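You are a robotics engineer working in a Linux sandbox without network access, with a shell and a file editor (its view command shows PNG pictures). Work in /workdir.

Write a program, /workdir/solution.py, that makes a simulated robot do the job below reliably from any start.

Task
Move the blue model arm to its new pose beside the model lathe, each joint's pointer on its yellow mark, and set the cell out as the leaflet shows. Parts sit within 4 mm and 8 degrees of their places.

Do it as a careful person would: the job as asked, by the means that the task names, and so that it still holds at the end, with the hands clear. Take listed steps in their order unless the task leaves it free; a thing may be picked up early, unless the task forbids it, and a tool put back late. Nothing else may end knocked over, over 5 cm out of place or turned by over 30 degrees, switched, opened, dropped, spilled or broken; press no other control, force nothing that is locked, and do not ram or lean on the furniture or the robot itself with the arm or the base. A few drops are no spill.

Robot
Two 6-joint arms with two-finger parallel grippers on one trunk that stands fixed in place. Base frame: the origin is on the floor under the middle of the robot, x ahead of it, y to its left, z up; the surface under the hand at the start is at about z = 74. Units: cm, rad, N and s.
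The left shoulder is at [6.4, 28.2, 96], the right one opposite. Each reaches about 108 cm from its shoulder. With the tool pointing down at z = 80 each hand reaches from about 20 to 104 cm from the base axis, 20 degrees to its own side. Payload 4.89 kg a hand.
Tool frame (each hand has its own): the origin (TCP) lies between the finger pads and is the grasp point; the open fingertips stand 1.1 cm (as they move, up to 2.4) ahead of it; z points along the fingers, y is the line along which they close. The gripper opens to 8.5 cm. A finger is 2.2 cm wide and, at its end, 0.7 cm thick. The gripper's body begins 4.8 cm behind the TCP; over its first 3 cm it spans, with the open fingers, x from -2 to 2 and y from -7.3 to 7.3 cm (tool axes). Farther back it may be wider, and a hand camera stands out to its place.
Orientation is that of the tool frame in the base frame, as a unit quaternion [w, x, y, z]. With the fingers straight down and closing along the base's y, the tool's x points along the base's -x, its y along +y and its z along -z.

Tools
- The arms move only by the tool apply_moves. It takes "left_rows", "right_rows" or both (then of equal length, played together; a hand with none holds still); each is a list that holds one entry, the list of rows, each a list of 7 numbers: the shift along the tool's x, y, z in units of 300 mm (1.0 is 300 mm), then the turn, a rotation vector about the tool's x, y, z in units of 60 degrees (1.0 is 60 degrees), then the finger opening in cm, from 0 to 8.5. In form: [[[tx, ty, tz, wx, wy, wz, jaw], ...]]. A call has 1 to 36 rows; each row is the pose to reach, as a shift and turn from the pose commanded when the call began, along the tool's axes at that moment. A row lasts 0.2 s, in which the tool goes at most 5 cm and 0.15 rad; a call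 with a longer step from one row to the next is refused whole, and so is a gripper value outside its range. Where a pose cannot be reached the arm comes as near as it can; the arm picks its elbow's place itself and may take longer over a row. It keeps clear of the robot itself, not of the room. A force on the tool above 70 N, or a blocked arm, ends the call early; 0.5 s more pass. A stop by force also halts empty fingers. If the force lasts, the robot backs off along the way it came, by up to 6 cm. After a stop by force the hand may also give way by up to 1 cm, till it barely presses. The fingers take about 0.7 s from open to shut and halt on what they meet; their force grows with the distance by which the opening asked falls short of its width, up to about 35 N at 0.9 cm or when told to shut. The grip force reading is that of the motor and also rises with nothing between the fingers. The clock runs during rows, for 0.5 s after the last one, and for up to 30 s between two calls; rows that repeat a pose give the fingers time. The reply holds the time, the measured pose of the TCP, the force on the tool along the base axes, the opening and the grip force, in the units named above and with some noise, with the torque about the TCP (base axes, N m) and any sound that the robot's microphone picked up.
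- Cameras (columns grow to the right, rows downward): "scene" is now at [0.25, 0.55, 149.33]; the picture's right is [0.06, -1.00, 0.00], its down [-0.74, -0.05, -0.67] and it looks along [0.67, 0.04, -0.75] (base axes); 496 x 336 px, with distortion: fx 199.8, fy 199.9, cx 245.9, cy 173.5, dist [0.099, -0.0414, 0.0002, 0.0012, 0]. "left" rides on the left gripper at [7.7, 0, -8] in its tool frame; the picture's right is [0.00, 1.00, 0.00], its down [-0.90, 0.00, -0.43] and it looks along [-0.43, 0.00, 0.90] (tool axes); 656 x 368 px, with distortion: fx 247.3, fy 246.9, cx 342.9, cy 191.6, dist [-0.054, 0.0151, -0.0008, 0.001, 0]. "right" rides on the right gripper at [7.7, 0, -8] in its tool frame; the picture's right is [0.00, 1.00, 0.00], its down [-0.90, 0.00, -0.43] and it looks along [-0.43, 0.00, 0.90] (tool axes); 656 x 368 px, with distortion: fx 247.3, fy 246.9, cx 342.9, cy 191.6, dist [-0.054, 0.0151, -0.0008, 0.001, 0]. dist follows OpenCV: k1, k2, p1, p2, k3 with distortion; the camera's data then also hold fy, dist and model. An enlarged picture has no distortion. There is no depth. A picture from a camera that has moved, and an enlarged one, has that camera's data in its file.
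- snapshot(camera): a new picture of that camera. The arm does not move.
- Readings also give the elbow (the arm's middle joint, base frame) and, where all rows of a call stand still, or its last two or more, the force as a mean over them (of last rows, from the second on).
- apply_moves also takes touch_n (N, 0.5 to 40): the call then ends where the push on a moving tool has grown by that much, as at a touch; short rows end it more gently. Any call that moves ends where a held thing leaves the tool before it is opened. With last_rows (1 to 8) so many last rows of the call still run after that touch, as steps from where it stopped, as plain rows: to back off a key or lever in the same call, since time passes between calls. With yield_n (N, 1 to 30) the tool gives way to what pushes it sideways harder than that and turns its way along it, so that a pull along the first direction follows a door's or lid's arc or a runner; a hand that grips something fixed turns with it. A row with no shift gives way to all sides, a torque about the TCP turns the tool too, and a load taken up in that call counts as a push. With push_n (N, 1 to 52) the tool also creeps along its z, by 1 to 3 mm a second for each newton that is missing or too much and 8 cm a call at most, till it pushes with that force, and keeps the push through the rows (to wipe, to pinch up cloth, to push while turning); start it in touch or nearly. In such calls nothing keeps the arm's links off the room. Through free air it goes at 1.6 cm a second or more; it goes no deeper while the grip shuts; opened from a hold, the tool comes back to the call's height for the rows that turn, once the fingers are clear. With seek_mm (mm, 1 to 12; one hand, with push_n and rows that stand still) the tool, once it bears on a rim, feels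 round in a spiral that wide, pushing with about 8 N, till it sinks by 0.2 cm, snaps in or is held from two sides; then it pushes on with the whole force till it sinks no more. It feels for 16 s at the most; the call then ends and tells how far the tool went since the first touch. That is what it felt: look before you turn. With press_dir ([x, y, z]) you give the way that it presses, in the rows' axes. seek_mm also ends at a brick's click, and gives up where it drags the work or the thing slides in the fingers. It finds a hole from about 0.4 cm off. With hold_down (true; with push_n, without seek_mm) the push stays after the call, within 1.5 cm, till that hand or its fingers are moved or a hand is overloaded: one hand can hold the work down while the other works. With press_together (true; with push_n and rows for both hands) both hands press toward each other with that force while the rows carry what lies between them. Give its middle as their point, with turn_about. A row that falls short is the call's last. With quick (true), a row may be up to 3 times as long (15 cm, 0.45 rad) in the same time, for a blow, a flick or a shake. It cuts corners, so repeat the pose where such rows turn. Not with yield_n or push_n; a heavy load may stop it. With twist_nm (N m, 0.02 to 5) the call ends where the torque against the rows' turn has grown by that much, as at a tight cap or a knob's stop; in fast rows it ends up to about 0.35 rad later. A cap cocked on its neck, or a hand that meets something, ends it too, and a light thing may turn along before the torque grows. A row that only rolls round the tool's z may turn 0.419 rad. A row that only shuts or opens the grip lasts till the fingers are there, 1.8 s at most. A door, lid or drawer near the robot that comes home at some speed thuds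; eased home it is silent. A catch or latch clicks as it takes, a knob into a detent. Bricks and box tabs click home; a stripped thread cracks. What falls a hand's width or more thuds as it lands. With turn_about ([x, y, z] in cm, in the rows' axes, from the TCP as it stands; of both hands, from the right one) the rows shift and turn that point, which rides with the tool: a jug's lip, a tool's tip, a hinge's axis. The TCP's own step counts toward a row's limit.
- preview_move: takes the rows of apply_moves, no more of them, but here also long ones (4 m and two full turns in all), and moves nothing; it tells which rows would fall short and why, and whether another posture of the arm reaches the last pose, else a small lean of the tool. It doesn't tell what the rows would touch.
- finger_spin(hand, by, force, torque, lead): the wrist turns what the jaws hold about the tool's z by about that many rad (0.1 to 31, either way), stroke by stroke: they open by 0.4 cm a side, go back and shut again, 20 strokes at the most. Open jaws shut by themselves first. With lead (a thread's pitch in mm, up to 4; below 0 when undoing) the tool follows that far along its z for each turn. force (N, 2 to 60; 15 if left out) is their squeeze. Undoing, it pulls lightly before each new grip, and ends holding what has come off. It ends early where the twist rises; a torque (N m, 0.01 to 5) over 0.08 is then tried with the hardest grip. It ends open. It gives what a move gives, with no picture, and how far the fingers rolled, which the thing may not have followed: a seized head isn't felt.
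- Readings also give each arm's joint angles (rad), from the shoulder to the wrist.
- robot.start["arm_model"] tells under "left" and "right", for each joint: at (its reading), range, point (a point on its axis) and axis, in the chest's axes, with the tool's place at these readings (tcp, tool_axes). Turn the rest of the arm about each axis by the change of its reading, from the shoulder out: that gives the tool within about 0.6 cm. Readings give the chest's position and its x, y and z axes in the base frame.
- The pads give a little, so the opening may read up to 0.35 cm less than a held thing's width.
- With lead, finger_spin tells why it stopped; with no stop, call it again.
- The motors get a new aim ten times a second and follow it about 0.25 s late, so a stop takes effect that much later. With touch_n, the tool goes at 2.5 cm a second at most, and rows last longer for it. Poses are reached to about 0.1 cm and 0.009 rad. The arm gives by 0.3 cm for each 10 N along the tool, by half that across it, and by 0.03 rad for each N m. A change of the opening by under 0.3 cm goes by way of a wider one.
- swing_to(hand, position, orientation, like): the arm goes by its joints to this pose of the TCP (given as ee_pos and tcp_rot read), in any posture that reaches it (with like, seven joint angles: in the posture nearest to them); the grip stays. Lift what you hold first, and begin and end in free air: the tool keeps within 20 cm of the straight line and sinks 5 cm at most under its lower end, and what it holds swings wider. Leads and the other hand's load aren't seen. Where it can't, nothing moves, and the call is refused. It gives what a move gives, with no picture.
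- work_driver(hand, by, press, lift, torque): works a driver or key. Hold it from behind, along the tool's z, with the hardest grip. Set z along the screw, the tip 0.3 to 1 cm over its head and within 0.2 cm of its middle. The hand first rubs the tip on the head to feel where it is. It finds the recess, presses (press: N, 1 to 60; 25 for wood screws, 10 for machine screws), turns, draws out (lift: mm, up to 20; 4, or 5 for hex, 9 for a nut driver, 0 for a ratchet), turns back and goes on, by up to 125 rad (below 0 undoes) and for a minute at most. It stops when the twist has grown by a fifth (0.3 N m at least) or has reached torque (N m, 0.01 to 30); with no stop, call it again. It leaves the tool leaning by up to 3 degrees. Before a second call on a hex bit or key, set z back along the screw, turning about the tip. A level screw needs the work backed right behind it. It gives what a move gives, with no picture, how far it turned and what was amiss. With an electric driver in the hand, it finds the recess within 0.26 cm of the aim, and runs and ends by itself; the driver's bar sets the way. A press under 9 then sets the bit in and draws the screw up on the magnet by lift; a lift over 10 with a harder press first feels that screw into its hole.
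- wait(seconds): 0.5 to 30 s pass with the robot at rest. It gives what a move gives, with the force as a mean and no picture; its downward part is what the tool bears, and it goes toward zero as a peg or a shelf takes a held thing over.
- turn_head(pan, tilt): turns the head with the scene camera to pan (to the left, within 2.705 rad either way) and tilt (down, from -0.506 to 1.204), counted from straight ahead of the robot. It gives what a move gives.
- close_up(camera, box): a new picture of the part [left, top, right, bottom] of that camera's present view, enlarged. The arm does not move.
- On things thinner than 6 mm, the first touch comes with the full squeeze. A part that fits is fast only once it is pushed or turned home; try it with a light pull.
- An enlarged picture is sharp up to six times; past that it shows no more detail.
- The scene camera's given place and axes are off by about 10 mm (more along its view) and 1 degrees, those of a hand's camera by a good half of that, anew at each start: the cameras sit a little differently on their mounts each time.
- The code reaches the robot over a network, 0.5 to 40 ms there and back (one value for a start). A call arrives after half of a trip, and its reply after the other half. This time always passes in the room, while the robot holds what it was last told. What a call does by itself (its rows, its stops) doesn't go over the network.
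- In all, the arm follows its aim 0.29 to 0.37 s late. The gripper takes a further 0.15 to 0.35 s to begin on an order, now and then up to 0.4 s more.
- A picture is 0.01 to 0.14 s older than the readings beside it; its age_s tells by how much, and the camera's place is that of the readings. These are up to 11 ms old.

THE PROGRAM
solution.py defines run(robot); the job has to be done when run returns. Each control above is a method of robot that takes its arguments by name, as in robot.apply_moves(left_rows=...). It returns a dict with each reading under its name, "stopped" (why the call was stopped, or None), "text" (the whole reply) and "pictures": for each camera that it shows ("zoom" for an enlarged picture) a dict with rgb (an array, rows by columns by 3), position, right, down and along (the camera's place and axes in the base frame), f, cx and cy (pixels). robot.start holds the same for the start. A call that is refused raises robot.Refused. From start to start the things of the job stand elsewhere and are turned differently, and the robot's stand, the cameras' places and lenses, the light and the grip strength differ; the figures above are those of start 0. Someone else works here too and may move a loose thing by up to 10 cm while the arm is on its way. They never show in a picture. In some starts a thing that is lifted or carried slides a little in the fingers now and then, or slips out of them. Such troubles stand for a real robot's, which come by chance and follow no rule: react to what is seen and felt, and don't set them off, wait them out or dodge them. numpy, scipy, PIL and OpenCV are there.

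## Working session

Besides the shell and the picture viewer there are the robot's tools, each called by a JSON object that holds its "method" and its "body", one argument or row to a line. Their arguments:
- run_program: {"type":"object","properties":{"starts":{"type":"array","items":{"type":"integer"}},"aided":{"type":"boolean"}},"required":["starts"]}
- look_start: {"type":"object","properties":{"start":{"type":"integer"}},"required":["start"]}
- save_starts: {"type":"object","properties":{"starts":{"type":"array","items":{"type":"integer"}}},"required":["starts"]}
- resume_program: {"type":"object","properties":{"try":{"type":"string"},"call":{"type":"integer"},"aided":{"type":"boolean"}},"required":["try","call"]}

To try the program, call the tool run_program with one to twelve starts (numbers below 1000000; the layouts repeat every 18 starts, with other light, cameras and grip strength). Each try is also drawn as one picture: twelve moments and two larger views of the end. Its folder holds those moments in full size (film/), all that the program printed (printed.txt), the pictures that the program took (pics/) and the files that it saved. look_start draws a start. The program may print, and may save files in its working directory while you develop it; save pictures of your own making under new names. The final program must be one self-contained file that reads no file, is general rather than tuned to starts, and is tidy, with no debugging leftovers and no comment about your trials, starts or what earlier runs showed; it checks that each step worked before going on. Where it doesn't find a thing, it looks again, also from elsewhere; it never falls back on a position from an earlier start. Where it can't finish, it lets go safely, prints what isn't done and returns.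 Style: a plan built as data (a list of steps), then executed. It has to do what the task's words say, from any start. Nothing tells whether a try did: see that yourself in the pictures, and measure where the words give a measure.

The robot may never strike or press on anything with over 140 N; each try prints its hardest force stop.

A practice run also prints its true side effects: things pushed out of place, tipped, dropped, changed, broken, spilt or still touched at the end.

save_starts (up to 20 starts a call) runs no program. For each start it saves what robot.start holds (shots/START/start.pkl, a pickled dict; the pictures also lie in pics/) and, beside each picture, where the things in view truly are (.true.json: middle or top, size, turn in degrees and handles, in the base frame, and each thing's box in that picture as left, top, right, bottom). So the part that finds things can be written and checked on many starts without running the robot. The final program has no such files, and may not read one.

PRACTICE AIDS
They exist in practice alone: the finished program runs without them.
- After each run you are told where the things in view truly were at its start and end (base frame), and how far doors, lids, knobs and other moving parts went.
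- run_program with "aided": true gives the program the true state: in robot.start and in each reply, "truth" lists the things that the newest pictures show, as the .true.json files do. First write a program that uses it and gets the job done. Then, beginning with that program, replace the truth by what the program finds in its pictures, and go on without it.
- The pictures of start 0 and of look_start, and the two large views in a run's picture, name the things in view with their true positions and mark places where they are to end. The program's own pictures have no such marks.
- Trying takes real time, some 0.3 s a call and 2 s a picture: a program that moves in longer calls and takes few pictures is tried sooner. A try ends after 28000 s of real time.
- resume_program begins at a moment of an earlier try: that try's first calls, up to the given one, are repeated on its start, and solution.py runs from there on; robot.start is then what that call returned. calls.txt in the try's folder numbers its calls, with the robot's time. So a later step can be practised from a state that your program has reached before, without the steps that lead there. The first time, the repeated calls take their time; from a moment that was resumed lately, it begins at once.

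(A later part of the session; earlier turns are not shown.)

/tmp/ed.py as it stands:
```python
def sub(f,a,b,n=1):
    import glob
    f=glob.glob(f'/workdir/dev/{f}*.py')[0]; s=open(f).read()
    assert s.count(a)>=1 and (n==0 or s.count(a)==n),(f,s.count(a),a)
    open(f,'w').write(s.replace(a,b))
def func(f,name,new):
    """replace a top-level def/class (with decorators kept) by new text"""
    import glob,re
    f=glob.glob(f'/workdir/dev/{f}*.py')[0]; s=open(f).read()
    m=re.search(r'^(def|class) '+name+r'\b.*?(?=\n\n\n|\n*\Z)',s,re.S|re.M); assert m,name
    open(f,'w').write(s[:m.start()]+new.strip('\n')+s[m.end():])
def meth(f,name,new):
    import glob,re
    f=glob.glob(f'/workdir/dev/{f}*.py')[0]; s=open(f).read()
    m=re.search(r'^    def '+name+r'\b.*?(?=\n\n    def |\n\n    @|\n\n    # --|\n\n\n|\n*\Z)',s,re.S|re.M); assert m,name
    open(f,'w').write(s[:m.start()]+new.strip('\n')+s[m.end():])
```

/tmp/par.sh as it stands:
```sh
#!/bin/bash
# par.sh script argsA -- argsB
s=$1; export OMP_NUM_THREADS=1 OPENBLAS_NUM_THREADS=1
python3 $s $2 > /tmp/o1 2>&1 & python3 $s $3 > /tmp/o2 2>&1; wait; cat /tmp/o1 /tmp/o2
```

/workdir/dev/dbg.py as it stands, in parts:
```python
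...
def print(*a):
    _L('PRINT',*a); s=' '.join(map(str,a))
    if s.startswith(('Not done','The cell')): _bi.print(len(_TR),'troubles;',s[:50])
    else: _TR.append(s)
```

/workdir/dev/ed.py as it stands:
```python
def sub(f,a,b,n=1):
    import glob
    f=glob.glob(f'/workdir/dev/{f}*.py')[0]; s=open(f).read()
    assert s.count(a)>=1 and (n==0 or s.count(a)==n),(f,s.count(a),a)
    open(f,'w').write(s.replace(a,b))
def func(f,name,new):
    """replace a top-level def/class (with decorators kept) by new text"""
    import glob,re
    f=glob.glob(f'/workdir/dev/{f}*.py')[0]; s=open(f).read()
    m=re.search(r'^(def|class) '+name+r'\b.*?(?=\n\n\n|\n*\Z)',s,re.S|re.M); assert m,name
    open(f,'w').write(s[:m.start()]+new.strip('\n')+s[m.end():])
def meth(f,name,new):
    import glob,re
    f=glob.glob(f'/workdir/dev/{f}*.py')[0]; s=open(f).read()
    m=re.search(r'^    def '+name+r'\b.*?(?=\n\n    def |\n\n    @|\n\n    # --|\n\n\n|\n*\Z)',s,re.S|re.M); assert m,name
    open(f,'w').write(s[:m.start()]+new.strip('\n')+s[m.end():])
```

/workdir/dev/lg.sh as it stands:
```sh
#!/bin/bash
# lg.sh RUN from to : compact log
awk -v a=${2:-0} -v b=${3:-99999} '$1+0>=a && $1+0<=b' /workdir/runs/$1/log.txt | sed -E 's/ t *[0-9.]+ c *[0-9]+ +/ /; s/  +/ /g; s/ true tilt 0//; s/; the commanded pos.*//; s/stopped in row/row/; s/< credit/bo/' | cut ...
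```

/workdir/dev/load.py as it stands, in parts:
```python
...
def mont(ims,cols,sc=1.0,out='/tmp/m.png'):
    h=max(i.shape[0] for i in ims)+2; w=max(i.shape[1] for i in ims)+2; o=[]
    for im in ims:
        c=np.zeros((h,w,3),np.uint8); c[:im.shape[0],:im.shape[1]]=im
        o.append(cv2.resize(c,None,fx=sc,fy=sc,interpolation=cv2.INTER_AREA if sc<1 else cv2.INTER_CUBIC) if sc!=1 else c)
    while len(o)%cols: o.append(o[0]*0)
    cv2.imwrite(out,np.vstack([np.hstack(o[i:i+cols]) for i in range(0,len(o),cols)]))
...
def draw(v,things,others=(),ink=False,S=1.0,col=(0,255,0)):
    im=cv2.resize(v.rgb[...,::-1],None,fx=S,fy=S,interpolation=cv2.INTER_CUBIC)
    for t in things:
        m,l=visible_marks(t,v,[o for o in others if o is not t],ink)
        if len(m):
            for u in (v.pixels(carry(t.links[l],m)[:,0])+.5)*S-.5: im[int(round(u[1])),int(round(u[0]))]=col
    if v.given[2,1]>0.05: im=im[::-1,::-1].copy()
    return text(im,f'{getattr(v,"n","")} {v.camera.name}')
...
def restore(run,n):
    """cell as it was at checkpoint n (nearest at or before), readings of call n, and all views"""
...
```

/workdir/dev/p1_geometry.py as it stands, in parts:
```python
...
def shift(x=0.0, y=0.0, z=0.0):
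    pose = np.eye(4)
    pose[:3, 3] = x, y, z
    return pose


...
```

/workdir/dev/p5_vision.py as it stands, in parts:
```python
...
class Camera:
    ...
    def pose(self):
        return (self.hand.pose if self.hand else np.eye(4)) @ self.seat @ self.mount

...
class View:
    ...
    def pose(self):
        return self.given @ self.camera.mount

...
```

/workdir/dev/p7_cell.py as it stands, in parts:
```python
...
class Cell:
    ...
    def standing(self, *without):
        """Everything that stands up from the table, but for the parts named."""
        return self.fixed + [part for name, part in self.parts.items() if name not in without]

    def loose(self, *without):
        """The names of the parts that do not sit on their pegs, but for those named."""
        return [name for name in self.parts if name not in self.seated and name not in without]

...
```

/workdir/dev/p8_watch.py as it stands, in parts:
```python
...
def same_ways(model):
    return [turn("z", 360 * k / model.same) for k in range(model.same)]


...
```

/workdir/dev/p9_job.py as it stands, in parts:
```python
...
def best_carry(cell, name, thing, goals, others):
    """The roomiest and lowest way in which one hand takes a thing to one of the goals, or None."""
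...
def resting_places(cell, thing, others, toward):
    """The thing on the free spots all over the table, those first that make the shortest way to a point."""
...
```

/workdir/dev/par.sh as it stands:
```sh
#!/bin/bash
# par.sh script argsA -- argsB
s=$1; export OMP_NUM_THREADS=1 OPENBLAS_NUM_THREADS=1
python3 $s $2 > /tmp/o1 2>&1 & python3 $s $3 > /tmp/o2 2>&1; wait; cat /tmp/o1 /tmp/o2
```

```bash
cd /workdir; W=190 dev/lg.sh 023_start80 70 200 | grep -v ' bo ' | grep -v 'follow_load same' | grep -v TROUBLE | sed -E 's/\(left hand\)//; s/the force on the tool //; s/true tilt/tt/' | awk '!/send left [0-9]+ \{\} True/' | head -70
```

```text
 70 < track plinth [ 7.51 -8.58 2.94] yaw 0.2 lean 0.4 ERR [-0.01 -0.04 0.04 0.18] tt 1
 70 > set_down left
 72 send left 9 {'touch_n': 8} True miss [ 0. -0. 0.24] 0.3 F [ 0.4 -2.6 1.6] gap 5.61 
 72 < set_down off goal [ 0. 0.02 -0.06 0.3 -0.02 0.17]
 72 > release left
 74 > examine left plinth
 80 < examine plinth [ 7.43 -8.52 0. ] yaw 0.0 lean 0.0 ERR [-0.04 0.05 0. 0.02] seated (7.5, -8.5, 0) doubtful False
 80 === STEP set the arm on the plinth
 80 > set_out arm (7.5, -8.5, 2.2)
 82 > review
 83 < next_carry [arm left g23 to [ 7.5 -8.5 2.2] 0 cost 9.2]
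 83 > perform [arm left g23 to [ 7.5 -8.5 2.2] 0 cost 9.2]
 83 > grip left arm
 87 < track arm [-0.03 1.9 0. ] yaw -74.1 lean 0.0 [ 0. -29.77 60.18 15.47] ERR [-0.03 0.01 0. 0.92] trueJ [ 0. -30. 60. 15.]
 89 send left 20 {'touch_n': 12} True miss [-0.02 -0.02 -0.06] 0.1 F [0.9 0.9 0.3] gap 7.23 
 90 < track arm [-0.04 1.89 0. ] yaw -72.1 lean 0.0 [ 0. -29.77 60.18 15.47] ERR [-0.04 0.02 0. 1.91] trueJ [ 2. -30. 60. 15.9]
 92 < grip gap 5.59
 92 > review arm
 94 < track arm [-0.05 1.86 0. ] yaw -72.2 lean 0.0 [ 0. -29.77 60.18 15.47] ERR [0.03 0.02 0. 1.86] trueJ [ 1.9 -30. 60. 15.6]
 98 < track arm [-0.09 1.97 2.05] yaw -72.1 lean 0.2 [ 0. -29.77 60.18 15.47] ERR [ 0.04 -0.04 0.05 1.95] trueJ [ 1.8 -30. 60. 15.4]
 98 > carry_over left False
 100 < track arm [-2.12 -1.94 1.96] yaw -103.5 lean 0.2 [ 0. -29.77 60.18 15.47] ERR [ 0.04 -0. 0.06 2.56] trueJ [ 1.7 -30. 60. 15.2]
 102 < track arm [-4.52 -5.81 1.95] yaw -134.4 lean 0.3 [ 0. -29.77 60.18 15.47] ERR [ 0.06 -0. 0.05 1.65] trueJ [ 1.7 -30. 60. 15.2]
 104 < track arm [-7.16 -9.69 1.88] yaw -165.1 lean 0.2 [ 0. -29.77 60.18 15.47] ERR [-0.02 0.03 0.08 1.87] trueJ [ 1.6 -30. 60. 15.2]
 106 < track arm [-7.31 -9.81 7.01] yaw -172.8 lean 0.1 [ 0. -29.77 60.18 15.47] ERR [-0.04 -0.02 0.11 2.22] trueJ [ 1.6 -30.1 60. 15.1]
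 108 < track arm [-7.26 -9.75 12.06] yaw 179.6 lean 0.3 [ 0. -29.77 60.18 15.47] ERR [ 0.02 -0.07 0.06 1.66] trueJ [ 1.6 -30.1 60. 15.1]
 110 < track arm [ -6.72 -10.04 9.34] yaw 150.0 lean 0.2 [ 0. -29.77 60.18 15.47] ERR [ 0.03 -0. 0.04 2.02] trueJ [ 1.5 -30.1 60. 15.1]
 111 send left 12 {} False miss [ 0.1 -0.1 0.09] 0.4 F [ 0.1 0.2 -0.1] gap 4.82 row 12 : the held thing left the tool
 111 PRINT set the arm on the plinth: row 12 : the held thing left the tool
 111 > let_go
 111 > release left
 113 send left 20 {} False miss [-5.23 2.19 -3.13] 2.8 F [-4.7 3.2 -0.6] gap 7.22 row 12 : passed its limit at 83 N (the readings are from after the stop)
 113 PRINT let go: row 12 : passed its limit at 83 N (the readings are from after the stop)
 113 > let_go
 114 send left 14 {} False miss [-5.3 2.2 -2.61] 5.1 F [-6.8 3.8 0. ] gap 7.22 row 7 : passed its limit at 95 N (the readings are from after the stop)
 114 PRINT let go: row 7 : passed its limit at 95 N (the readings are from after the stop)
 114 > let_go
 115 send left 14 {} False miss [-5.34 2.16 -2.23] 6.9 F [-7.6 3.8 1.4] gap 7.22 row 7 : passed its limit at 95 N (the readings are from after the stop)
 115 PRINT let go: row 7 : passed its limit at 95 N (the readings are from after the stop)
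 115 === STEP find the parts
 115 > find_missing
 156 PRINT find the parts: no picture shows the arm
 156 > let_go
 160 === STEP find the parts
 160 > find_missing
 200 PRINT find the parts: no picture shows the arm
 200 > let_go
 200 === STEP find the parts
 200 > find_missing
```

```bash
cd /workdir; cat > /tmp/v5.py <<'E'
exec(open('/workdir/dev/load.py').read())
c,views=restore('023_start80',115)
ks=[k for k in sorted(views) if 96<=k<=160]
print([(k,views[k].camera.name) for k in ks])
sel=[97,110]+[k for k in ks if k>115][:3]+[k for k in ks if k>115 and views[k].camera.name=='scene'][1:2]
mont([draw(views[k],[]) for k in sel],3,.6)
for k in sel[1:4]: print(k,[(t['name'],t.get('centre'),t.get('tilt'),t.get('yaw'),t.get('now')) for t in views[k].truth if any(s in t['name'] for s in ('blue','upper'))])
E
python3 /tmp/v5.py; grep -E 'next_carry' runs/020_start8/log.txt | cut -c20-120 | head -4;  W=190 dev/lg.sh 023_start80 200 330 | grep -E 'PRINT|next_carry|< examine|STEP' | cut -c1-170
```

```text
[(96, 'left'), (97, 'scene'), (98, 'right'), (100, 'left'), (102, 'left'), (104, 'left'), (106, 'left'), (108, 'left'), (110, 'left'), (119, 'left'), (121, 'left'), (123, 'left'), (125, 'left'), (127, 'left'), (129, 'left'), (131, 'left'), (133, 'left'), (135, 'left'), (137, 'left'), (140, 'right'), (142, 'right'), (144, 'right'), (146, 'right'), (148, 'right'), (150, 'right'), (152, 'right'), (154, 'scene'), (155, 'scene'), (156, 'scene')]
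110 [('blue model arm', [53.9, 11.7, 85.6], 0, 58.0, None), ('model upper arm', [52.2, 8.9, 96.2], None, None, -30.1)]
119 [('blue model arm', [55.8, 11.3, 76.3], 0, 25.0, None), ('model upper arm', [50.5, 9.2, 84.5], None, None, -60.0)]
121 [('blue model arm', [55.8, 11.3, 76.3], 0, 25.0, None), ('model upper arm', [50.5, 9.2, 84.5], None, None, -60.0)]
    < next_carry [plinth left g6 to [ 7.5 -8.5  0. ] -0 cost -0.5]
    < next_carry [arm right g23 to [ 7.5 -8.5  2.2] -0 cost 7.1]
    < next_carry [station left g0 to [15.  -2.5  0. ] -0 cost -2.1]
    < next_carry [drill right g0 to [16.5  8.8  0. ] -0 cost -1.8]
 200 PRINT find the parts: no picture shows the arm
 200 === STEP find the parts
 206 === STEP set the arm on the plinth
 213 < examine arm [-6.27 -8.18 0. ] yaw 110.8 lean 0.0 [ 0. -59.81 43.01 -4.8 ] ERR [-0.01 -0.05 0. -4.21] trueJ [ -3.7 -60. 43.1 -8.9] seated None doubtful False
 214 < next_carry [arm right g0 to [ 7.5 -8.5 2.2] 0 cost 1.4]
 259 < examine arm [ 7.48 -8.45 2.2 ] yaw -0.0 lean 0.0 [ -0.04 -57.73 45.2 -7.18] ERR [ 0.02 -0. 0. 0.01] trueJ [ -0.6 -58. 45.5 -7.7] seated (7.5, -8.5, 2.2) doubtful F
 259 === STEP read the yellow marks
 275 === STEP turn the shoulder and the elbow to their marks
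 305 < examine arm [ 7.51 -8.52 2.2 ] yaw 0.0 lean 0.0 [ 0.28 29.23 16.29 -4.7 ] ERR [-0.04 -0.03 0. 0.01] trueJ [-0.2 29.6 16.6 -5.9] seated (7.5, -8.5, 2.2) doubtful Fa
 305 === STEP turn the wrist to its mark
 323 < examine arm [ 7.52 -8.52 2.2 ] yaw 0.0 lean 0.0 [ 0.33 30.54 16.05 -45.04] ERR [-0.05 -0.04 0. 0.01] trueJ [ -0.2 30.7 16.1 -45. ] seated (7.5, -8.5, 2.2) doubtful
 323 === STEP swing the arm to the lathe
```

View /tmp/m.png

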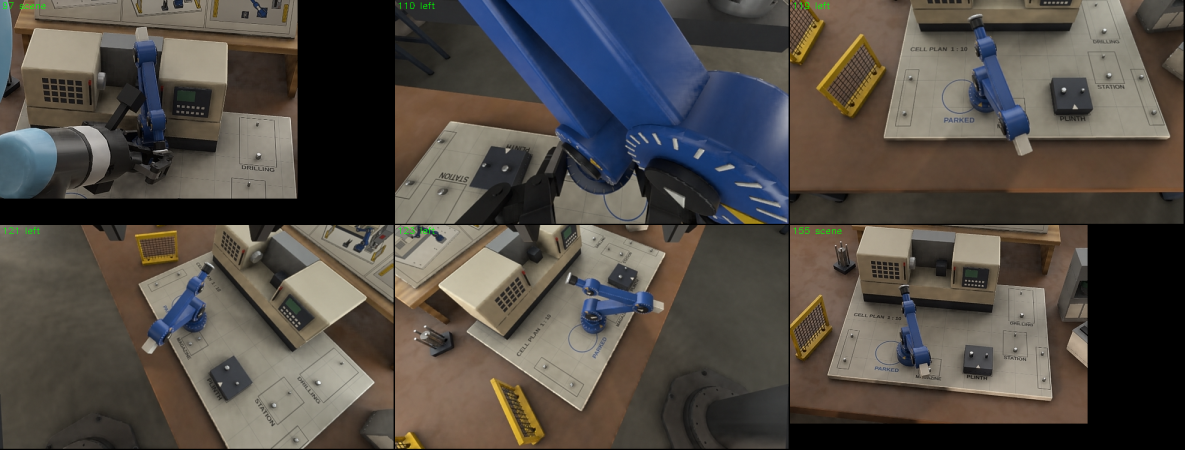

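```bash
cd /workdir; cat > /tmp/e8.py <<'E'
exec(open('/workdir/dev/ed.py').read())
func('p9','next_carry','''
def relay(cell, name, goals, others, dearest):
    """The first of two carries that together take a part to a goal at less than some cost, or None."""
    thing, best = cell.parts[name], None
    for count, there in enumerate(resting_places(cell, thing, others, goals[0][:3, 3])):
        if count >= 10 and dearest < np.inf:
            break
        first = best_carry(cell, name, thing, [there.pose], others)
        second = first and first.cost + 1 < dearest and best_carry(cell, name, there, goals, others)
        if second and first.cost + second.cost + 4 < dearest:
            best, dearest = first, first.cost + second.cost + 4
    return best


def next_carry(cell, name, place):
    """The next carry toward a part's place: straight there, a part that is in the way, or by way of a rest."""
    thing, others = cell.parts[name], cell.standing(name)
    goals = [cell.board @ shift(*place) @ way for way in same_ways(thing.model)]
    direct = best_carry(cell, name, thing, goals, others)
    if direct:
        return direct.cost > 4.5 and relay(cell, name, goals, others, direct.cost) or direct
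    for blocker in cell.loose(name):
        rest = cell.standing(name, blocker)
        if best_carry(cell, name, thing, goals, rest):
            moved = cell.parts[blocker]
            for there in resting_places(cell, moved, rest + [thing], moved.pose[:3, 3]):
                aside = best_carry(cell, blocker, moved, [there.pose], rest + [thing])
                if aside and best_carry(cell, name, thing, goals, rest + [there]):
                    return aside
    return relay(cell, name, goals, others, np.inf)
''')
E
python3 /tmp/e8.py; (timeout 1500 /tmp/par.sh /tmp/b1.py "0 1 2 3 4 5 6 7 8" "9 10 11 12 13 14 15 16 17" > /tmp/b1.out 2>&1 &) ; sleep 560; cat /tmp/o1 /tmp/o2 | sed 's/hold.*\/5//'
```

```text
0 [64  5] pliL6:1.5 armL0:-0.9  staR0:0.4 driR0:0.6 magL7:2.2 firL3:4.0 secL0:-1.1 24s
1 [64 -5] pliR0:2.4 armR0:-1.0  staR2:2.3 driR0:0.8 magL4:1.1 firL0:5.7 secL0:-1.5 162s
2 [ 74 -10] pliR3:1.1 armR0:-0.0  staR0:0.6 driR0:-0.1 magL1:2.2 firL0:-2.5>(-29,-6) firR0:4.1 secL0:-1.2 91s
3 [64 10] pliL0:0.4 armL2:2.2  staR0:-0.5 driR0:-0.5 magL10:2.3 firL3:4.0 secL0:-1.0 26s
4 [64  0] pliL3:1.2 armL0:-0.3  staR0:0.3 driR0:-0.6 magL1:1.8 secL0:4.0 firL0:-1.1 23s
5 [ 74 -10] pliR0:0.0 armL2:-2.0>(-11,-8) armR0:-0.5  staR1:3.1 driR0:-0.4 magR7:1.0 firL1:5.9 secL0:-1.2 167s
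6 [59 -5] pliR0:0.2 armL1:1.9  staR1:4.3 driR3:-2.2>(29,2) driR0:-0.3 magR4:1.2 firL0:4.2 secL0:-1.1 30s
9 [64  5] armL0:-2.4>(-1,-2) pliR9:1.7 armL0:-1.7  staR0:-0.6 driR3:1.1 magL4:0.4 firL3:4.3 secL0:-1.0 28s
10 [69 10] pliR3:0.7 armL0:0.4  staL3:0.9 driR0:-0.5 magL4:1.4 secL0:4.1 firL0:-1.3 22s
11 [59 10] pliL0:2.1 armR113:0.6  staL0:-0.9 driR0:-0.7 magL10:2.6 firL3:4.5 secL0:-1.3 31s
12 [69 -5] pliR1:1.4 armL0:0.2  staR0:-0.7 driR0:-0.1 magL4:1.3 firL3:5.0 secL0:-1.3 94s
13 [59  5] pliL3:0.7 armL1:0.2  staL0:0.2 driR3:1.1 magL7:1.2 firL0:5.0 secL0:-1.0 126s
14 [79  0] pliR3:2.5 armR62:-1.8>(-10,-2) armL2:0.6  staR0:0.5 driR0:-0.8 magL4:1.4 secL3:4.8 firL0:-0.8 167s
```

```bash
cd /workdir; ls; wc -l dev/p*.py; cat /tmp/o1 /tmp/o2 2>/dev/null | tail -80; ps aux | grep b1.py | head
```

```text
__pycache__
build.sh
dev
pics
runs
shots
solution.py
start0
  107 dev/p1_geometry.py
  116 dev/p2_solids.py
  199 dev/p3_models.py
  206 dev/p4_robot.py
  230 dev/p5_vision.py
  164 dev/p6_finding.py
  239 dev/p7_cell.py
  199 dev/p8_watch.py
  501 dev/p9_job.py
 1961 total
0 [64  5] pliL6:1.5 armL0:-0.9 hold0:2.5 0/2 4/2 2/2 1/5 staR0:0.4 driR0:0.6 magL7:2.2 firL3:4.0 secL0:-1.1 24s
1 [64 -5] pliR0:2.4 armR0:-1.0 hold0:2.5 0/2 2/2 1/5 staR2:2.3 driR0:0.8 magL4:1.1 firL0:5.7 secL0:-1.5 162s
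2 [ 74 -10] pliR3:1.1 armR0:-0.0 hold0:2.5 0/2 0/2 2/2 1/5 staR0:0.6 driR0:-0.1 magL1:2.2 firL0:-2.5>(-29,-6) firR0:4.1 secL0:-1.2 91s
3 [64 10] pliL0:0.4 armL2:2.2 hold0:2.5 0/2 2/2 3/5 staR0:-0.5 driR0:-0.5 magL10:2.3 firL3:4.0 secL0:-1.0 26s
4 [64  0] pliL3:1.2 armL0:-0.3 hold0:2.5 0/2 2/2 1/5 staR0:0.3 driR0:-0.6 magL1:1.8 secL0:4.0 firL0:-1.1 23s
5 [ 74 -10] pliR0:0.0 armL2:-2.0>(-11,-8) armR0:-0.5 hold0:2.5 0/2 2/2 1/5 staR1:3.1 driR0:-0.4 magR7:1.0 firL1:5.9 secL0:-1.2 167s
6 [59 -5] pliR0:0.2 armL1:1.9 hold0:2.5 0/2 2/2 1/5 staR1:4.3 driR3:-2.2>(29,2) driR0:-0.3 magR4:1.2 firL0:4.2 secL0:-1.1 30s
7 [69 -5] pliR7:1.8 armL0:2.8 hold0:2.5 0/2 2/2 1/5 staR0:-0.1 driR3:-2.4>(37,18) driR0:0.1 magL0:3.2 firL0:4.3 secL0:-0.8 40s
9 [64  5] armL0:-2.4>(-1,-2) pliR9:1.7 armL0:-1.7 hold0:2.5 0/2 2/2 1/5 staR0:-0.6 driR3:1.1 magL4:0.4 firL3:4.3 secL0:-1.0 28s
10 [69 10] pliR3:0.7 armL0:0.4 hold0:2.5 0/2 2/2 3/5 staL3:0.9 driR0:-0.5 magL4:1.4 secL0:4.1 firL0:-1.3 22s
11 [59 10] pliL0:2.1 armR113:0.6 hold0:2.5 0/2 2/2 1/5 staL0:-0.9 driR0:-0.7 magL10:2.6 firL3:4.5 secL0:-1.3 31s
12 [69 -5] pliR1:1.4 armL0:0.2 hold0:2.5 0/2 2/2 1/5 staR0:-0.7 driR0:-0.1 magL4:1.3 firL3:5.0 secL0:-1.3 94s
13 [59  5] pliL3:0.7 armL1:0.2 hold0:2.5 0/2 2/2 1/5 staL0:0.2 driR3:1.1 magL7:1.2 firL0:5.0 secL0:-1.0 126s
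14 [79  0] pliR3:2.5 armR62:-1.8>(-10,-2) armL2:0.6 hold0:2.5 0/2 2/2 7/5 staR0:0.5 driR0:-0.8 magL4:1.4 secL3:4.8 firL0:-0.8 167s
15 [64  5] pliL0:1.0 armL15:1.1 hold0:2.5 0/2 2/2 1/5 staR0:0.1 driR0:-0.6 magL4:1.1 firL2:6.3 secL0:-1.0 96s
agent     7948  0.0  0.0   7696  3156 ?        S    00:19   0:00 timeout 1500 /tmp/par.sh /tmp/b1.py 0 1 2 3 4 5 6 7 8 9 10 11 12 13 14 15 16 17
agent     7949  0.0  0.1   5260  4220 ?        S    00:19   0:00 /bin/bash /tmp/par.sh /tmp/b1.py 0 1 2 3 4 5 6 7 8 9 10 11 12 13 14 15 16 17
agent     7980  0.0  0.0   4320  2672 ?        S    00:28   0:00 grep b1.py
```

```bash
cd /workdir; cat dev/p9*.py
```

```text
# ---------------------------------------------------------------- gripping and carrying

@dataclass(eq=False)
class Carry:
    name: str
    hand: Hand
    grasp: Grasp
    goal: np.ndarray
    cost: float


def back_off(thing, grasp, tool=None):
    """The pose from which the open hand slides along its fingers to a grasp, and can rise clear of the thing."""
    tool = thing.tool(grasp) if tool is None else tool
    balls = gripper_balls(grasp.opening)
    rising = (carry(tool, balls[:, :3]) + grid([0], [0], range(0, 20, 2))[:, None]).reshape(-1, 3)
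    for distance in range(3, 20):
        if thing.body.clearance(rising - distance * tool[:3, 2], np.resize(balls[:, 3], len(rising)), ROOMY).min() > 2:
            break
    return tool @ shift(z=-distance)


def access(cell, hand, thing, grasp, others):
    """How much room the open hand has as it slides to a grasp."""
    tool = thing.tool(grasp)
    if ease(hand.side, tool[None])[0] < 4:
        return -np.inf
    tools = stations(straight(hand.side, back_off(thing, grasp), tool))
    far = [other for other in others if other.model is not LATHE]
    return cell.clearance(hand, tools, grasp.opening, far, near=[thing, cell.fixed[0]]).min()


def room_for(thing, others):
    skin = thing.skin(1.0)
    return min(other.body.clearance(skin, np.zeros(len(skin)), 10).min() for other in others)


def lifted(cell, thing, tool):
    """The tool pose at which a thing is held clear of what it stands on, and of the pegs there."""
    pegged = thing.pose[2, 3] > BOARD_HEIGHT + 2 or room_for(thing, [cell.pegs]) < 0.5
    return shift(z=SKIM + PEG_HEIGHT * pegged) @ tool


def best_carry(cell, name, thing, goals, others):
    """The roomiest and lowest way in which one hand takes a thing to one of the goals, or None."""
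    ends = [replace(thing, pose=goal) for goal in goals]
    ends = [end for end in ends
            if room_for(end, [one for one in others if one.body.high[2] > end.pose[2, 3] + PEG_HEIGHT + 0.2]) > TIGHT]
    options = []
    for hand, grasp in itertools.product(cell.hands, thing.model.grasps if ends else ()):
        first = access(cell, hand, thing, grasp, others)
        for end in ends if first > TIGHT else ():
            room = min(first, access(cell, hand, end, grasp, others))
            if room > TIGHT:
                tools = np.array([thing.tool(grasp), end.tool(grasp)])
                merit = room + grasp.merit + min(20, *ease(hand.side, tools)) / 20 - 0.4 * cell.tried[hand, grasp]
                length = norm(np.diff(coordinates(hand.side, tools), axis=0)[0] * STRIDE)
                options.append((length / 25 - merit, merit, hand, grasp, end))
    best = None
    for least, merit, hand, grasp, end in sorted(options, key=lambda option: option[0])[:6]:
        if best and best.cost < least + 1.5:
            break
        start, goal = (lifted(cell, one, one.tool(grasp)) for one in (thing, end))
        cost = cell.route(hand, start, goal, grasp.width, others, carry(inverse(thing.tool(grasp)), thing.skin(1.5)))[1]
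        if cost / 50 - merit < (best.cost if best else np.inf) and all(
                cell.route(hand, hand.rest, back_off(one, grasp), grasp.opening, others + [one])[0] for one in (thing, end)):
            best = Carry(name, hand, grasp, end.pose, cost / 50 - merit)
    return best


def free_stands(cell, thing, others, spots, yaws):
    """The thing on each of these spots and at each of these yaws where it has level ground and room round it."""
    foot = grid(*np.outer(np.add(thing.model.foot, 2), [-0.5, 0.5]), [0])
    for spot, yaw in itertools.product(spots, yaws):
        there = replace(thing, pose=shift(*spot) @ turn("z", yaw))
        corners = carry(cell.on_board(there.pose), foot)[:, :2]
        level = over_board(corners).all() or (over_table(corners).all() and room_for(there, cell.ground[:1]) > 1)
        if level and room_for(there, [cell.pegs]) > 1.5 and room_for(there, others) > 3:
            yield there


def resting_places(cell, thing, others, toward):
    """The thing on the free spots all over the table, those first that make the shortest way to a point."""
    spots = np.vstack([cell.spots([PARKED[0], -1], [PARKED[1], -2]),
                       cell.spots([-45, -37, -29, 29, 37, 45], range(-14, 20, 8))])
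    detours = norm(spots - thing.pose[:3, 3]) + norm(spots - toward)
    yaws = heading(cell.board) + np.array([0, 90, -90, 180][:4 // thing.model.same])
    return itertools.islice(free_stands(cell, thing, others, spots[np.argsort(detours)], yaws), 40)


def refuges(cell, hand):
    """Poses close by in which the hand can stand its load and grip it anew, the nearest first."""
    part, others = cell.parts[hand.holds], cell.standing(hand.holds)
    spots = cell.spots(*cell.on_board(part.pose)[:2, 3:] + np.arange(-20, 21, 2))
    spots = spots[np.argsort(norm(spots - part.pose[:3, 3]))]
    for there in free_stands(cell, part, others, spots, [heading(part.pose)]):
        if access(cell, hand, there, hand.grasp, others) > 2 * TIGHT:
            yield there.pose


def relay(cell, name, goals, others, dearest):
    """The first of two carries that together take a part to a goal at less than some cost, or None."""
    thing, best = cell.parts[name], None
    for count, there in enumerate(resting_places(cell, thing, others, goals[0][:3, 3])):
        if count >= 10 and dearest < np.inf:
            break
        first = best_carry(cell, name, thing, [there.pose], others)
        second = first and first.cost + 1 < dearest and best_carry(cell, name, there, goals, others)
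        if second and first.cost + second.cost + 4 < dearest:
            best, dearest = first, first.cost + second.cost + 4
    return best


def next_carry(cell, name, place):
    """The next carry toward a part's place: straight there, a part that is in the way, or by way of a rest."""
    thing, others = cell.parts[name], cell.standing(name)
    goals = [cell.board @ shift(*place) @ way for way in same_ways(thing.model)]
    direct = best_carry(cell, name, thing, goals, others)
    if direct:
        return direct.cost > 4.5 and relay(cell, name, goals, others, direct.cost) or direct
    for blocker in cell.loose(name):
        rest = cell.standing(name, blocker)
        if best_carry(cell, name, thing, goals, rest):
            moved = cell.parts[blocker]
            for there in resting_places(cell, moved, rest + [thing], moved.pose[:3, 3]):
                aside = best_carry(cell, blocker, moved, [there.pose], rest + [thing])
                if aside and best_carry(cell, name, thing, goals, rest + [there]):
                    return aside
    return relay(cell, name, goals, others, np.inf)


def grip(cell, hand, name, grasp, slack):
    """Close the hand on a part, looking on the way and before closing that it is still there."""
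    def glance(limit):
        before = cell.parts[name]
        seen = track(cell, hand, name, before, slack)
        if not seen:
            lose(cell, name, f"the pictures do not show the {name} where it was")
        cell.parts[name] = seen
        distance, angle = apart(before.tool(grasp), seen.tool(grasp))
        if distance > limit or angle > 10 * limit:
            cell.doubtful.add(name)
            raise Trouble(f"the {name} stands {distance:.1f} cm and {angle:.0f} degrees from where it was seen")

    cell.checked = False
    hand.set_fingers(grasp.opening)
    if not cell.travel(hand, back_off(cell.parts[name], grasp)):
        raise Trouble(f"the {hand.side} hand has no way to the {name}")
    glance(1.0)
    hand.way_out = back_off(cell.parts[name], grasp)
    hand.go(hand.way_out)
    hand.go(cell.parts[name].tool(grasp), touch_n=12)
    glance(0.5)
    hand.grasp, hand.holds = grasp, name
    hand.squeeze(grasp.width)
    if not hand.pinches or abs(hand.gap - grasp.width) > 0.4:
        lose(cell, name, f"the fingers closed to {hand.gap:.1f} cm on the {name}, which is {grasp.width} cm wide")


def release(cell, hand):
    """Open the fingers and draw them back, clear of what they held."""
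    part, grasp = cell.parts[hand.holds], hand.grasp
    hand.way_out = back_off(part, grasp, hand.aim)
    hand.holds = hand.load = None
    hand.set_fingers(grasp.opening)
    hand.go(hand.way_out)
    hand.way_out = None


def follow_load(cell, hand, thorough):
    """See how the part lies in the fingers now, and tell whether it has slid; mostly it does so along their pads."""
    name, wider = hand.holds, hand.gap - hand.grasp.width
    held = cell.parts[name] = replace(cell.parts[name], pose=hand.pose @ hand.load)
    slack = [0.4, 0.05, 0.6, 0.4, 5, 0.6] if wider < 0.15 else [0.6, 0.3, 0.8, 3, 8, 4]
    seen = hand.pinches and track(cell, hand, name, replace(held, pivot=inverse(hand.load)), slack, thorough)
    if not seen:
        lose(cell, name, f"the {name} is no longer in the fingers as it was; they are {hand.gap:.1f} cm apart")
    slid = not within(held.pose, seen.pose, 0.35, 2.0)
    if slid or thorough:
        cell.parts[name], hand.load = replace(held, pose=seen.pose), inverse(hand.pose) @ seen.pose
    return slid


def legs_to(cell, hand, goal):
    """Short legs by which the hand takes its load to just over a goal; there are none if there is no way."""
    part = cell.parts[hand.holds]
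    over = lifted(cell, replace(part, pose=goal), goal @ inverse(hand.load))
    corners, _ = cell.route(hand, hand.aim, over, hand.gap, cell.standing(hand.holds),
                            carry(inverse(hand.pose), part.skin(1.5)))
    return [leg for one, other in zip([hand.aim, *corners], corners)
            for leg in stations(straight(hand.side, one, other), (5.5, 35))[1:]]


def carry_over(cell, hand, goal, anew):
    """Take the load to just over its goal, looking at it after each leg; the result is the pose that it is over.

    If it is to be gripped anew, has slid far in the fingers or has no way there, it is taken to a refuge instead.
    """
    for _ in range(6):
        part = cell.parts[hand.holds]
        go_on = not anew and (within(part.tool(hand.grasp), hand.pose, 1.3, 12) or apart(part.pose, goal)[0] < 7)
        close_by = itertools.islice(refuges(cell, hand), 6)
        ends = itertools.chain([goal], close_by) if go_on else itertools.chain(close_by, [goal])
        end, legs = next(((end, legs) for end in ends if (legs := legs_to(cell, hand, end))), (None, []))
        if not legs:
            raise Trouble(f"there is no clear way for the {hand.holds} as it lies in the fingers")
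        for leg in legs:
            hand.go(leg, pace=CARRYING)
            if follow_load(cell, hand, leg is legs[-1]):
                break
        else:
            return end
    raise Trouble(f"the {hand.holds} keeps sliding in the fingers")


def set_down(cell, hand, goal):
    """Lower the load to its goal, feeling for the pegs if it comes to rest short of it; tell whether it got down."""
    tool = goal @ inverse(hand.load)
    hand.go(shift(z=hand.aim[2, 3] - tool[2, 3]) @ tool)
    hand.glide(straight(hand.side, hand.aim, shift(z=-0.3) @ tool), GENTLE, touch_n=8)
    if hand.pose[2, 3] - tool[2, 3] > 0.3:
        down = (hand.aim[:3, :3].T @ [0, 0, -1]).tolist()
        hand.send([hand.aim] * 5, push_n=10, seek_mm=4, press_dir=down)
    cell.parts[hand.holds] = replace(cell.parts[hand.holds], pose=hand.pose @ hand.load)
    return hand.pose[2, 3] - tool[2, 3] < 0.55


def perform(cell, job):
    name, hand = job.name, job.hand
    cell.tried[hand, job.grasp] += 1
    cell.park(cell.other(hand))
    level = lean(cell.parts[name].pose) < 1
    grip(cell, hand, name, job.grasp, [0.5, 0.5, 0, 0, 0, 3] if level else [0.5, 0.5, 0.2, 2, 2, 3])
    review(cell, name)
    part = track(cell, hand, name, cell.parts[name], [0.3, 0.3, 0, 0, 0, 3]) or cell.parts[name]
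    cell.parts[name], hand.load, hand.way_out = part, inverse(hand.pose) @ part.pose, None
    for last_go in (False, False, True):
        hand.go(lifted(cell, cell.parts[name], hand.aim))
        follow_load(cell, hand, True)
        if set_down(cell, hand, carry_over(cell, hand, job.goal, last_go)):
            break
    release(cell, hand)
    examine(cell, hand, name)


def set_out(cell, model, place):
    """Make one carry toward getting a part of this kind onto its pegs."""
    cell.park(*cell.hands)
    review(cell)
    names = [name for name in PARTS if PARTS[name] is model and name not in cell.seated]
    for name in sorted(names, key=lambda name: apart(cell.parts[name].pose, cell.board @ shift(*place))[0]):
        if name in cell.doubtful or within(cell.parts[name].pose, cell.board @ shift(*place), 0.6, 181):
            examine(cell, cell.nearer(cell.parts[name].pose[:3, 3]), name)
            cell.park(*cell.hands)
        if name in cell.seated:
            return None
        job = next_carry(cell, name, place)
        if job:
            return perform(cell, job)
    raise Trouble(f"neither hand has a clear way to take the {model.name} to its place")


def let_go(cell):
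    """Put down what is held, and bring both hands clear."""
    for hand in sorted(cell.hands, key=lambda hand: hand.grasp in BASE_GRASPS):
        if hand.load is not None:
            name = hand.holds
            if hand.pinches:
                hand.glide(straight(hand.side, hand.aim, shift(z=BOARD_HEIGHT - 1.7 - (hand.aim @ hand.load)[2, 3])
                                    @ hand.aim), GENTLE, touch_n=6)
            cell.parts[name] = replace(cell.parts[name], pose=hand.pose @ hand.load)
            cell.missing.add(name)
        if hand.holds:
            release(cell, hand)
        elif hand.way_out is not None:
            hand.go(hand.way_out)
            hand.way_out = None


# ---------------------------------------------------------------- the model arm's joints

ON_MARK = 4.0       # how many degrees a pointer may stand off its mark


def read_marks(cell):
    """Read where the yellow mark stands on each of the arm's dials."""
    hand = cell.hands[1]
    cell.park(cell.other(hand))
    arm, others = cell.parts["arm"], cell.standing("arm")
    for azimuth, elevation in ((0, 25), (-90, 55), (180, 60), (90, 55), (-130, 60), (130, 60), (25, 35), (-25, 35)):
        view = len(cell.marks) < len(JOINTS) and cell.look(hand, arm.skin(2), azimuth, elevation, 28)
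        if view:
            seen = fit(arm, [view], others, [0.2, 0.2, 0.1, 0, 0, 0, 1, 2, 2, 4], [0.4, 0.25, 0.15])[0]
            for joint in set(range(len(JOINTS))) - cell.marks.keys():
                dial = cell.shoot(cell.cameras[hand], dial_ring(seen, joint, range(0, 360, 30)))
                mark = read_dial(seen, joint, dial, others) if dial else None
                cell.marks.update({} if mark is None else {joint: mark})
    if len(cell.marks) < len(JOINTS):
        raise Trouble("not every dial shows its yellow mark")


def cramp(cell, seen):
    """Note that there is too little room round the arm, and break off."""
    cell.cramped = True
    raise Trouble(seen)


def make_room(cell):
    """Take the loose part that stands nearest to the arm, if one is near it, farther away."""
    def away(thing):
        return apart(thing.pose, cell.parts["arm"].pose)[0]

    cell.cramped = False
    cell.park(*cell.hands)
    for name in sorted(cell.loose(), key=lambda name: away(cell.parts[name])):
        part, others = cell.parts[name], cell.standing(name)
        for there in resting_places(cell, part, others, part.pose[:3, 3]) if away(part) < 28 else ():
            job = away(there) > 30 and best_carry(cell, name, part, [there.pose], others)
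            if job:
                return perform(cell, job)
    raise Trouble("there is no loose part near the arm that a hand could take away")


def steady_base(cell):
    """Hold the arm's base with one hand, so that it stays on its pegs; the other hand is returned."""
    for hand in cell.hands:
        if hand.holds:
            return cell.other(hand)
    hand = cell.hands[0]
    cell.park(cell.other(hand))
    rooms = [access(cell, hand, cell.parts["arm"], grasp, cell.standing("arm", "plinth")) for grasp in BASE_GRASPS]
    room, grasp = max(zip(rooms, BASE_GRASPS), key=lambda option: option[0] + option[1].merit * (option[0] > TIGHT))
    if room < TIGHT:
        cramp(cell, "the hand has no room to hold the arm's base")
    grip(cell, hand, "arm", grasp, [0.2, 0.2, 0.1])
    return cell.other(hand)


def between(path, pitch):
    """Joint angles all along a path, at most pitch apart."""
    return np.vstack([np.linspace(one, other, 2 + int(np.abs(other - one).max() / pitch))
                      for one, other in zip(path, path[1:])])


def joint_path(cell, goal):
    """Joint angles that take the arm to a goal clear of everything, with its shoulder raised if need be."""
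    arm, others = cell.parts["arm"], cell.standing("arm", "plinth")
    paths = [[arm.angles, goal]]
    for lift, short in itertools.product((30, 45), (10, 7, 0)):
        early = goal - [short * np.sign(goal[0] - arm.angles[0]), 0, 0, 0]
        paths.append([arm.angles, np.r_[arm.angles[0], goal[1] - lift, goal[2:]], early - [0, lift, 0, 0], early, goal])
    wanted = min(0.9, room_for(arm, others) - 0.1)
    for path in paths:
        if all(room_for(replace(arm, angles=angles), others) > wanted for angles in between(path, 5)):
            return path
    return None


def best_lead(cell, hand, grasps, path):
    """The roomiest of the grasps by which a hand can lead the arm along a path, or None."""
    others = cell.standing("arm")
    arms = [replace(cell.parts["arm"], angles=angles) for angles in between(path, 8)]
    options = []
    for grasp in grasps:
        tools = np.array([arm.tool(grasp) for arm in arms])
        room = min(access(cell, hand, arms[0], grasp, others), access(cell, hand, arms[-1], grasp, others),
                   cell.clearance(hand, tools, grasp.width, others).min())
        if room > TIGHT:
            options.append((room + grasp.merit, grasp))
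    return max(options, key=lambda option: option[0])[1] if options else None


def turn_joints(cell, joints):
    """Make one stroke toward getting these joints onto their marks, and measure what it did."""
    hand = steady_base(cell)
    angles, marks = cell.parts["arm"].angles, np.array([cell.marks[joint] for joint in range(len(JOINTS))])
    wrist = joints == [3]
    led = np.isin(range(len(JOINTS)), joints)
    path = joint_path(cell, np.where(led, marks, angles)) or joint_path(cell, np.r_[marks[:3], angles[3]])
    if not path:
        cramp(cell, "the arm cannot get to its marks without touching something")
    grasp = best_lead(cell, hand, HAND_GRASPS if wrist else FOREARM_GRASPS, path)
    while not grasp and len(path) == 2 and np.abs(path[1] - path[0]).max() > 20:
        path[1] = (path[0] + path[1]) / 2
        grasp = best_lead(cell, hand, HAND_GRASPS if wrist else FOREARM_GRASPS, path)
    if not grasp:
        cramp(cell, "the hand has no room to move the arm")
    grip(cell, hand, "arm", grasp, [0.15, 0.15, 0.1, 0, 0, 0, 1, 1, 1, 3])
    lead(cell, hand, path[1:], np.array([0, 0, 0, 1]) if wrist else np.array([1, 1, 1, 0]))
    release(cell, hand)
    examine(cell, hand, "arm")


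def lead(cell, hand, path, free):
    """Move the gripped link so that the free joints go through the angles of a path."""
    arm, link = cell.parts["arm"], hand.grasp.link
    on_link = inverse(arm.links[link]) @ hand.aim
    for corner in path:
        start, step = cell.parts["arm"].angles, free * (corner - cell.parts["arm"].angles)

        def way(parts):
            return np.array([arm.pose @ arm_links(start + part * step)[link] @ on_link for part in parts])

        reached = hand.glide(way, GENTLE, touch_n=40)
        parts = np.linspace(0, 1, 50)
        part = 1 if reached else parts[np.argmin([sum(apart(pose, hand.pose)) for pose in way(parts)])]
        cell.parts["arm"] = replace(arm, angles=start + part * step)
        if not reached:
            cell.doubtful.add("arm")
            raise Trouble(f"the arm's joints would not go on; the hand felt {norm(hand.force):.0f} N")


def on_marks(cell, joints):
    return all(joint in cell.marks and abs(cell.parts["arm"].angles[joint] - cell.marks[joint]) < ON_MARK
               for joint in joints)


def free_base(cell):
    let_go(cell)
    cell.park(cell.hands[0])
    examine(cell, cell.hands[1], "arm")


def check_all(cell):
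    """Look at the parts once more, and leave the hands at rest; the arm sits right only if the plinth does."""
    for name in sorted(PARTS.keys() - {"plinth"}, key=lambda name: cell.parts[name].pose[1, 3]):
        hand = cell.nearer(cell.parts[name].pose[:3, 3])
        cell.park(cell.other(hand))
        examine(cell, hand, name)
    cell.park(*cell.hands)
    cell.checked = True


# ---------------------------------------------------------------- the plan

@dataclass(eq=False)
class Step:
    aim: str
    done: callable      # tells from what has been seen whether the aim is reached
    act: callable       # one go at it
    goes: int = 6       # how many goes in a row it gets


def seating(aim, model, index=0):
    place = model.places[index]
    return Step(aim, lambda cell: place in cell.seated.values(), lambda cell: set_out(cell, model, place), 8)


def turning(aim, *joints):
    return Step(aim, lambda cell: on_marks(cell, joints), lambda cell: turn_joints(cell, list(joints)), 8)


PLAN = [
    Step("find the board", lambda cell: cell.calibrated, survey, 3),
    Step("find the parts", lambda cell: not cell.missing, find_missing, 3),
    seating("set the plinth on its pegs", PLINTH),
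    seating("set the arm on the plinth", ARM),
    Step("read the yellow marks", lambda cell: len(cell.marks) == len(JOINTS), read_marks, 3),
    Step("make room round the arm", lambda cell: not cell.cramped, make_room),
    turning("turn the shoulder and the elbow to their marks", 1, 2),
    turning("turn the wrist to its mark", 3),
    turning("swing the arm to the lathe", 0, 1, 2),
    Step("let go of the arm", lambda cell: not any(hand.holds for hand in cell.hands), free_base),
    seating("set the station on its pegs", STATION),
    seating("set the drill on its pegs", DRILL),
    seating("set the magazine on its pegs", MAGAZINE),
    seating("set the right fence on its pegs", FENCE, 0),
    seating("set the left fence on its pegs", FENCE, 1),
    Step("look the cell over", lambda cell: cell.checked, check_all, 3),
]


def attempt(cell, aim, act):
    """Tell whether an act ran to its end; whatever breaks it off, the hands must still get to let go."""
    try:
        act(cell)
    except Exception as trouble:
        print(f"{aim}: {trouble}")
        return False
    return True


def stand_clear(cell):
    let_go(cell)
    cell.park(*cell.hands)


def run(robot):
    cell = Cell(robot)
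    goes = Counter()
    for _ in range(6 * len(PLAN)):
        step = next((step for step in PLAN if not step.done(cell)), None)
        if not step or goes[step] == step.goes:
            break
        if not attempt(cell, step.aim, step.act):
            any(attempt(cell, "let go", let_go) for _ in range(3))
        goes[step] = 0 if step.done(cell) else goes[step] + 1
    any(attempt(cell, "stand clear", stand_clear) for _ in range(3))
    left = [step.aim for step in PLAN if not step.done(cell)]
    print("Not done: " + "; ".join(left) if left else "The cell is set out.")
```

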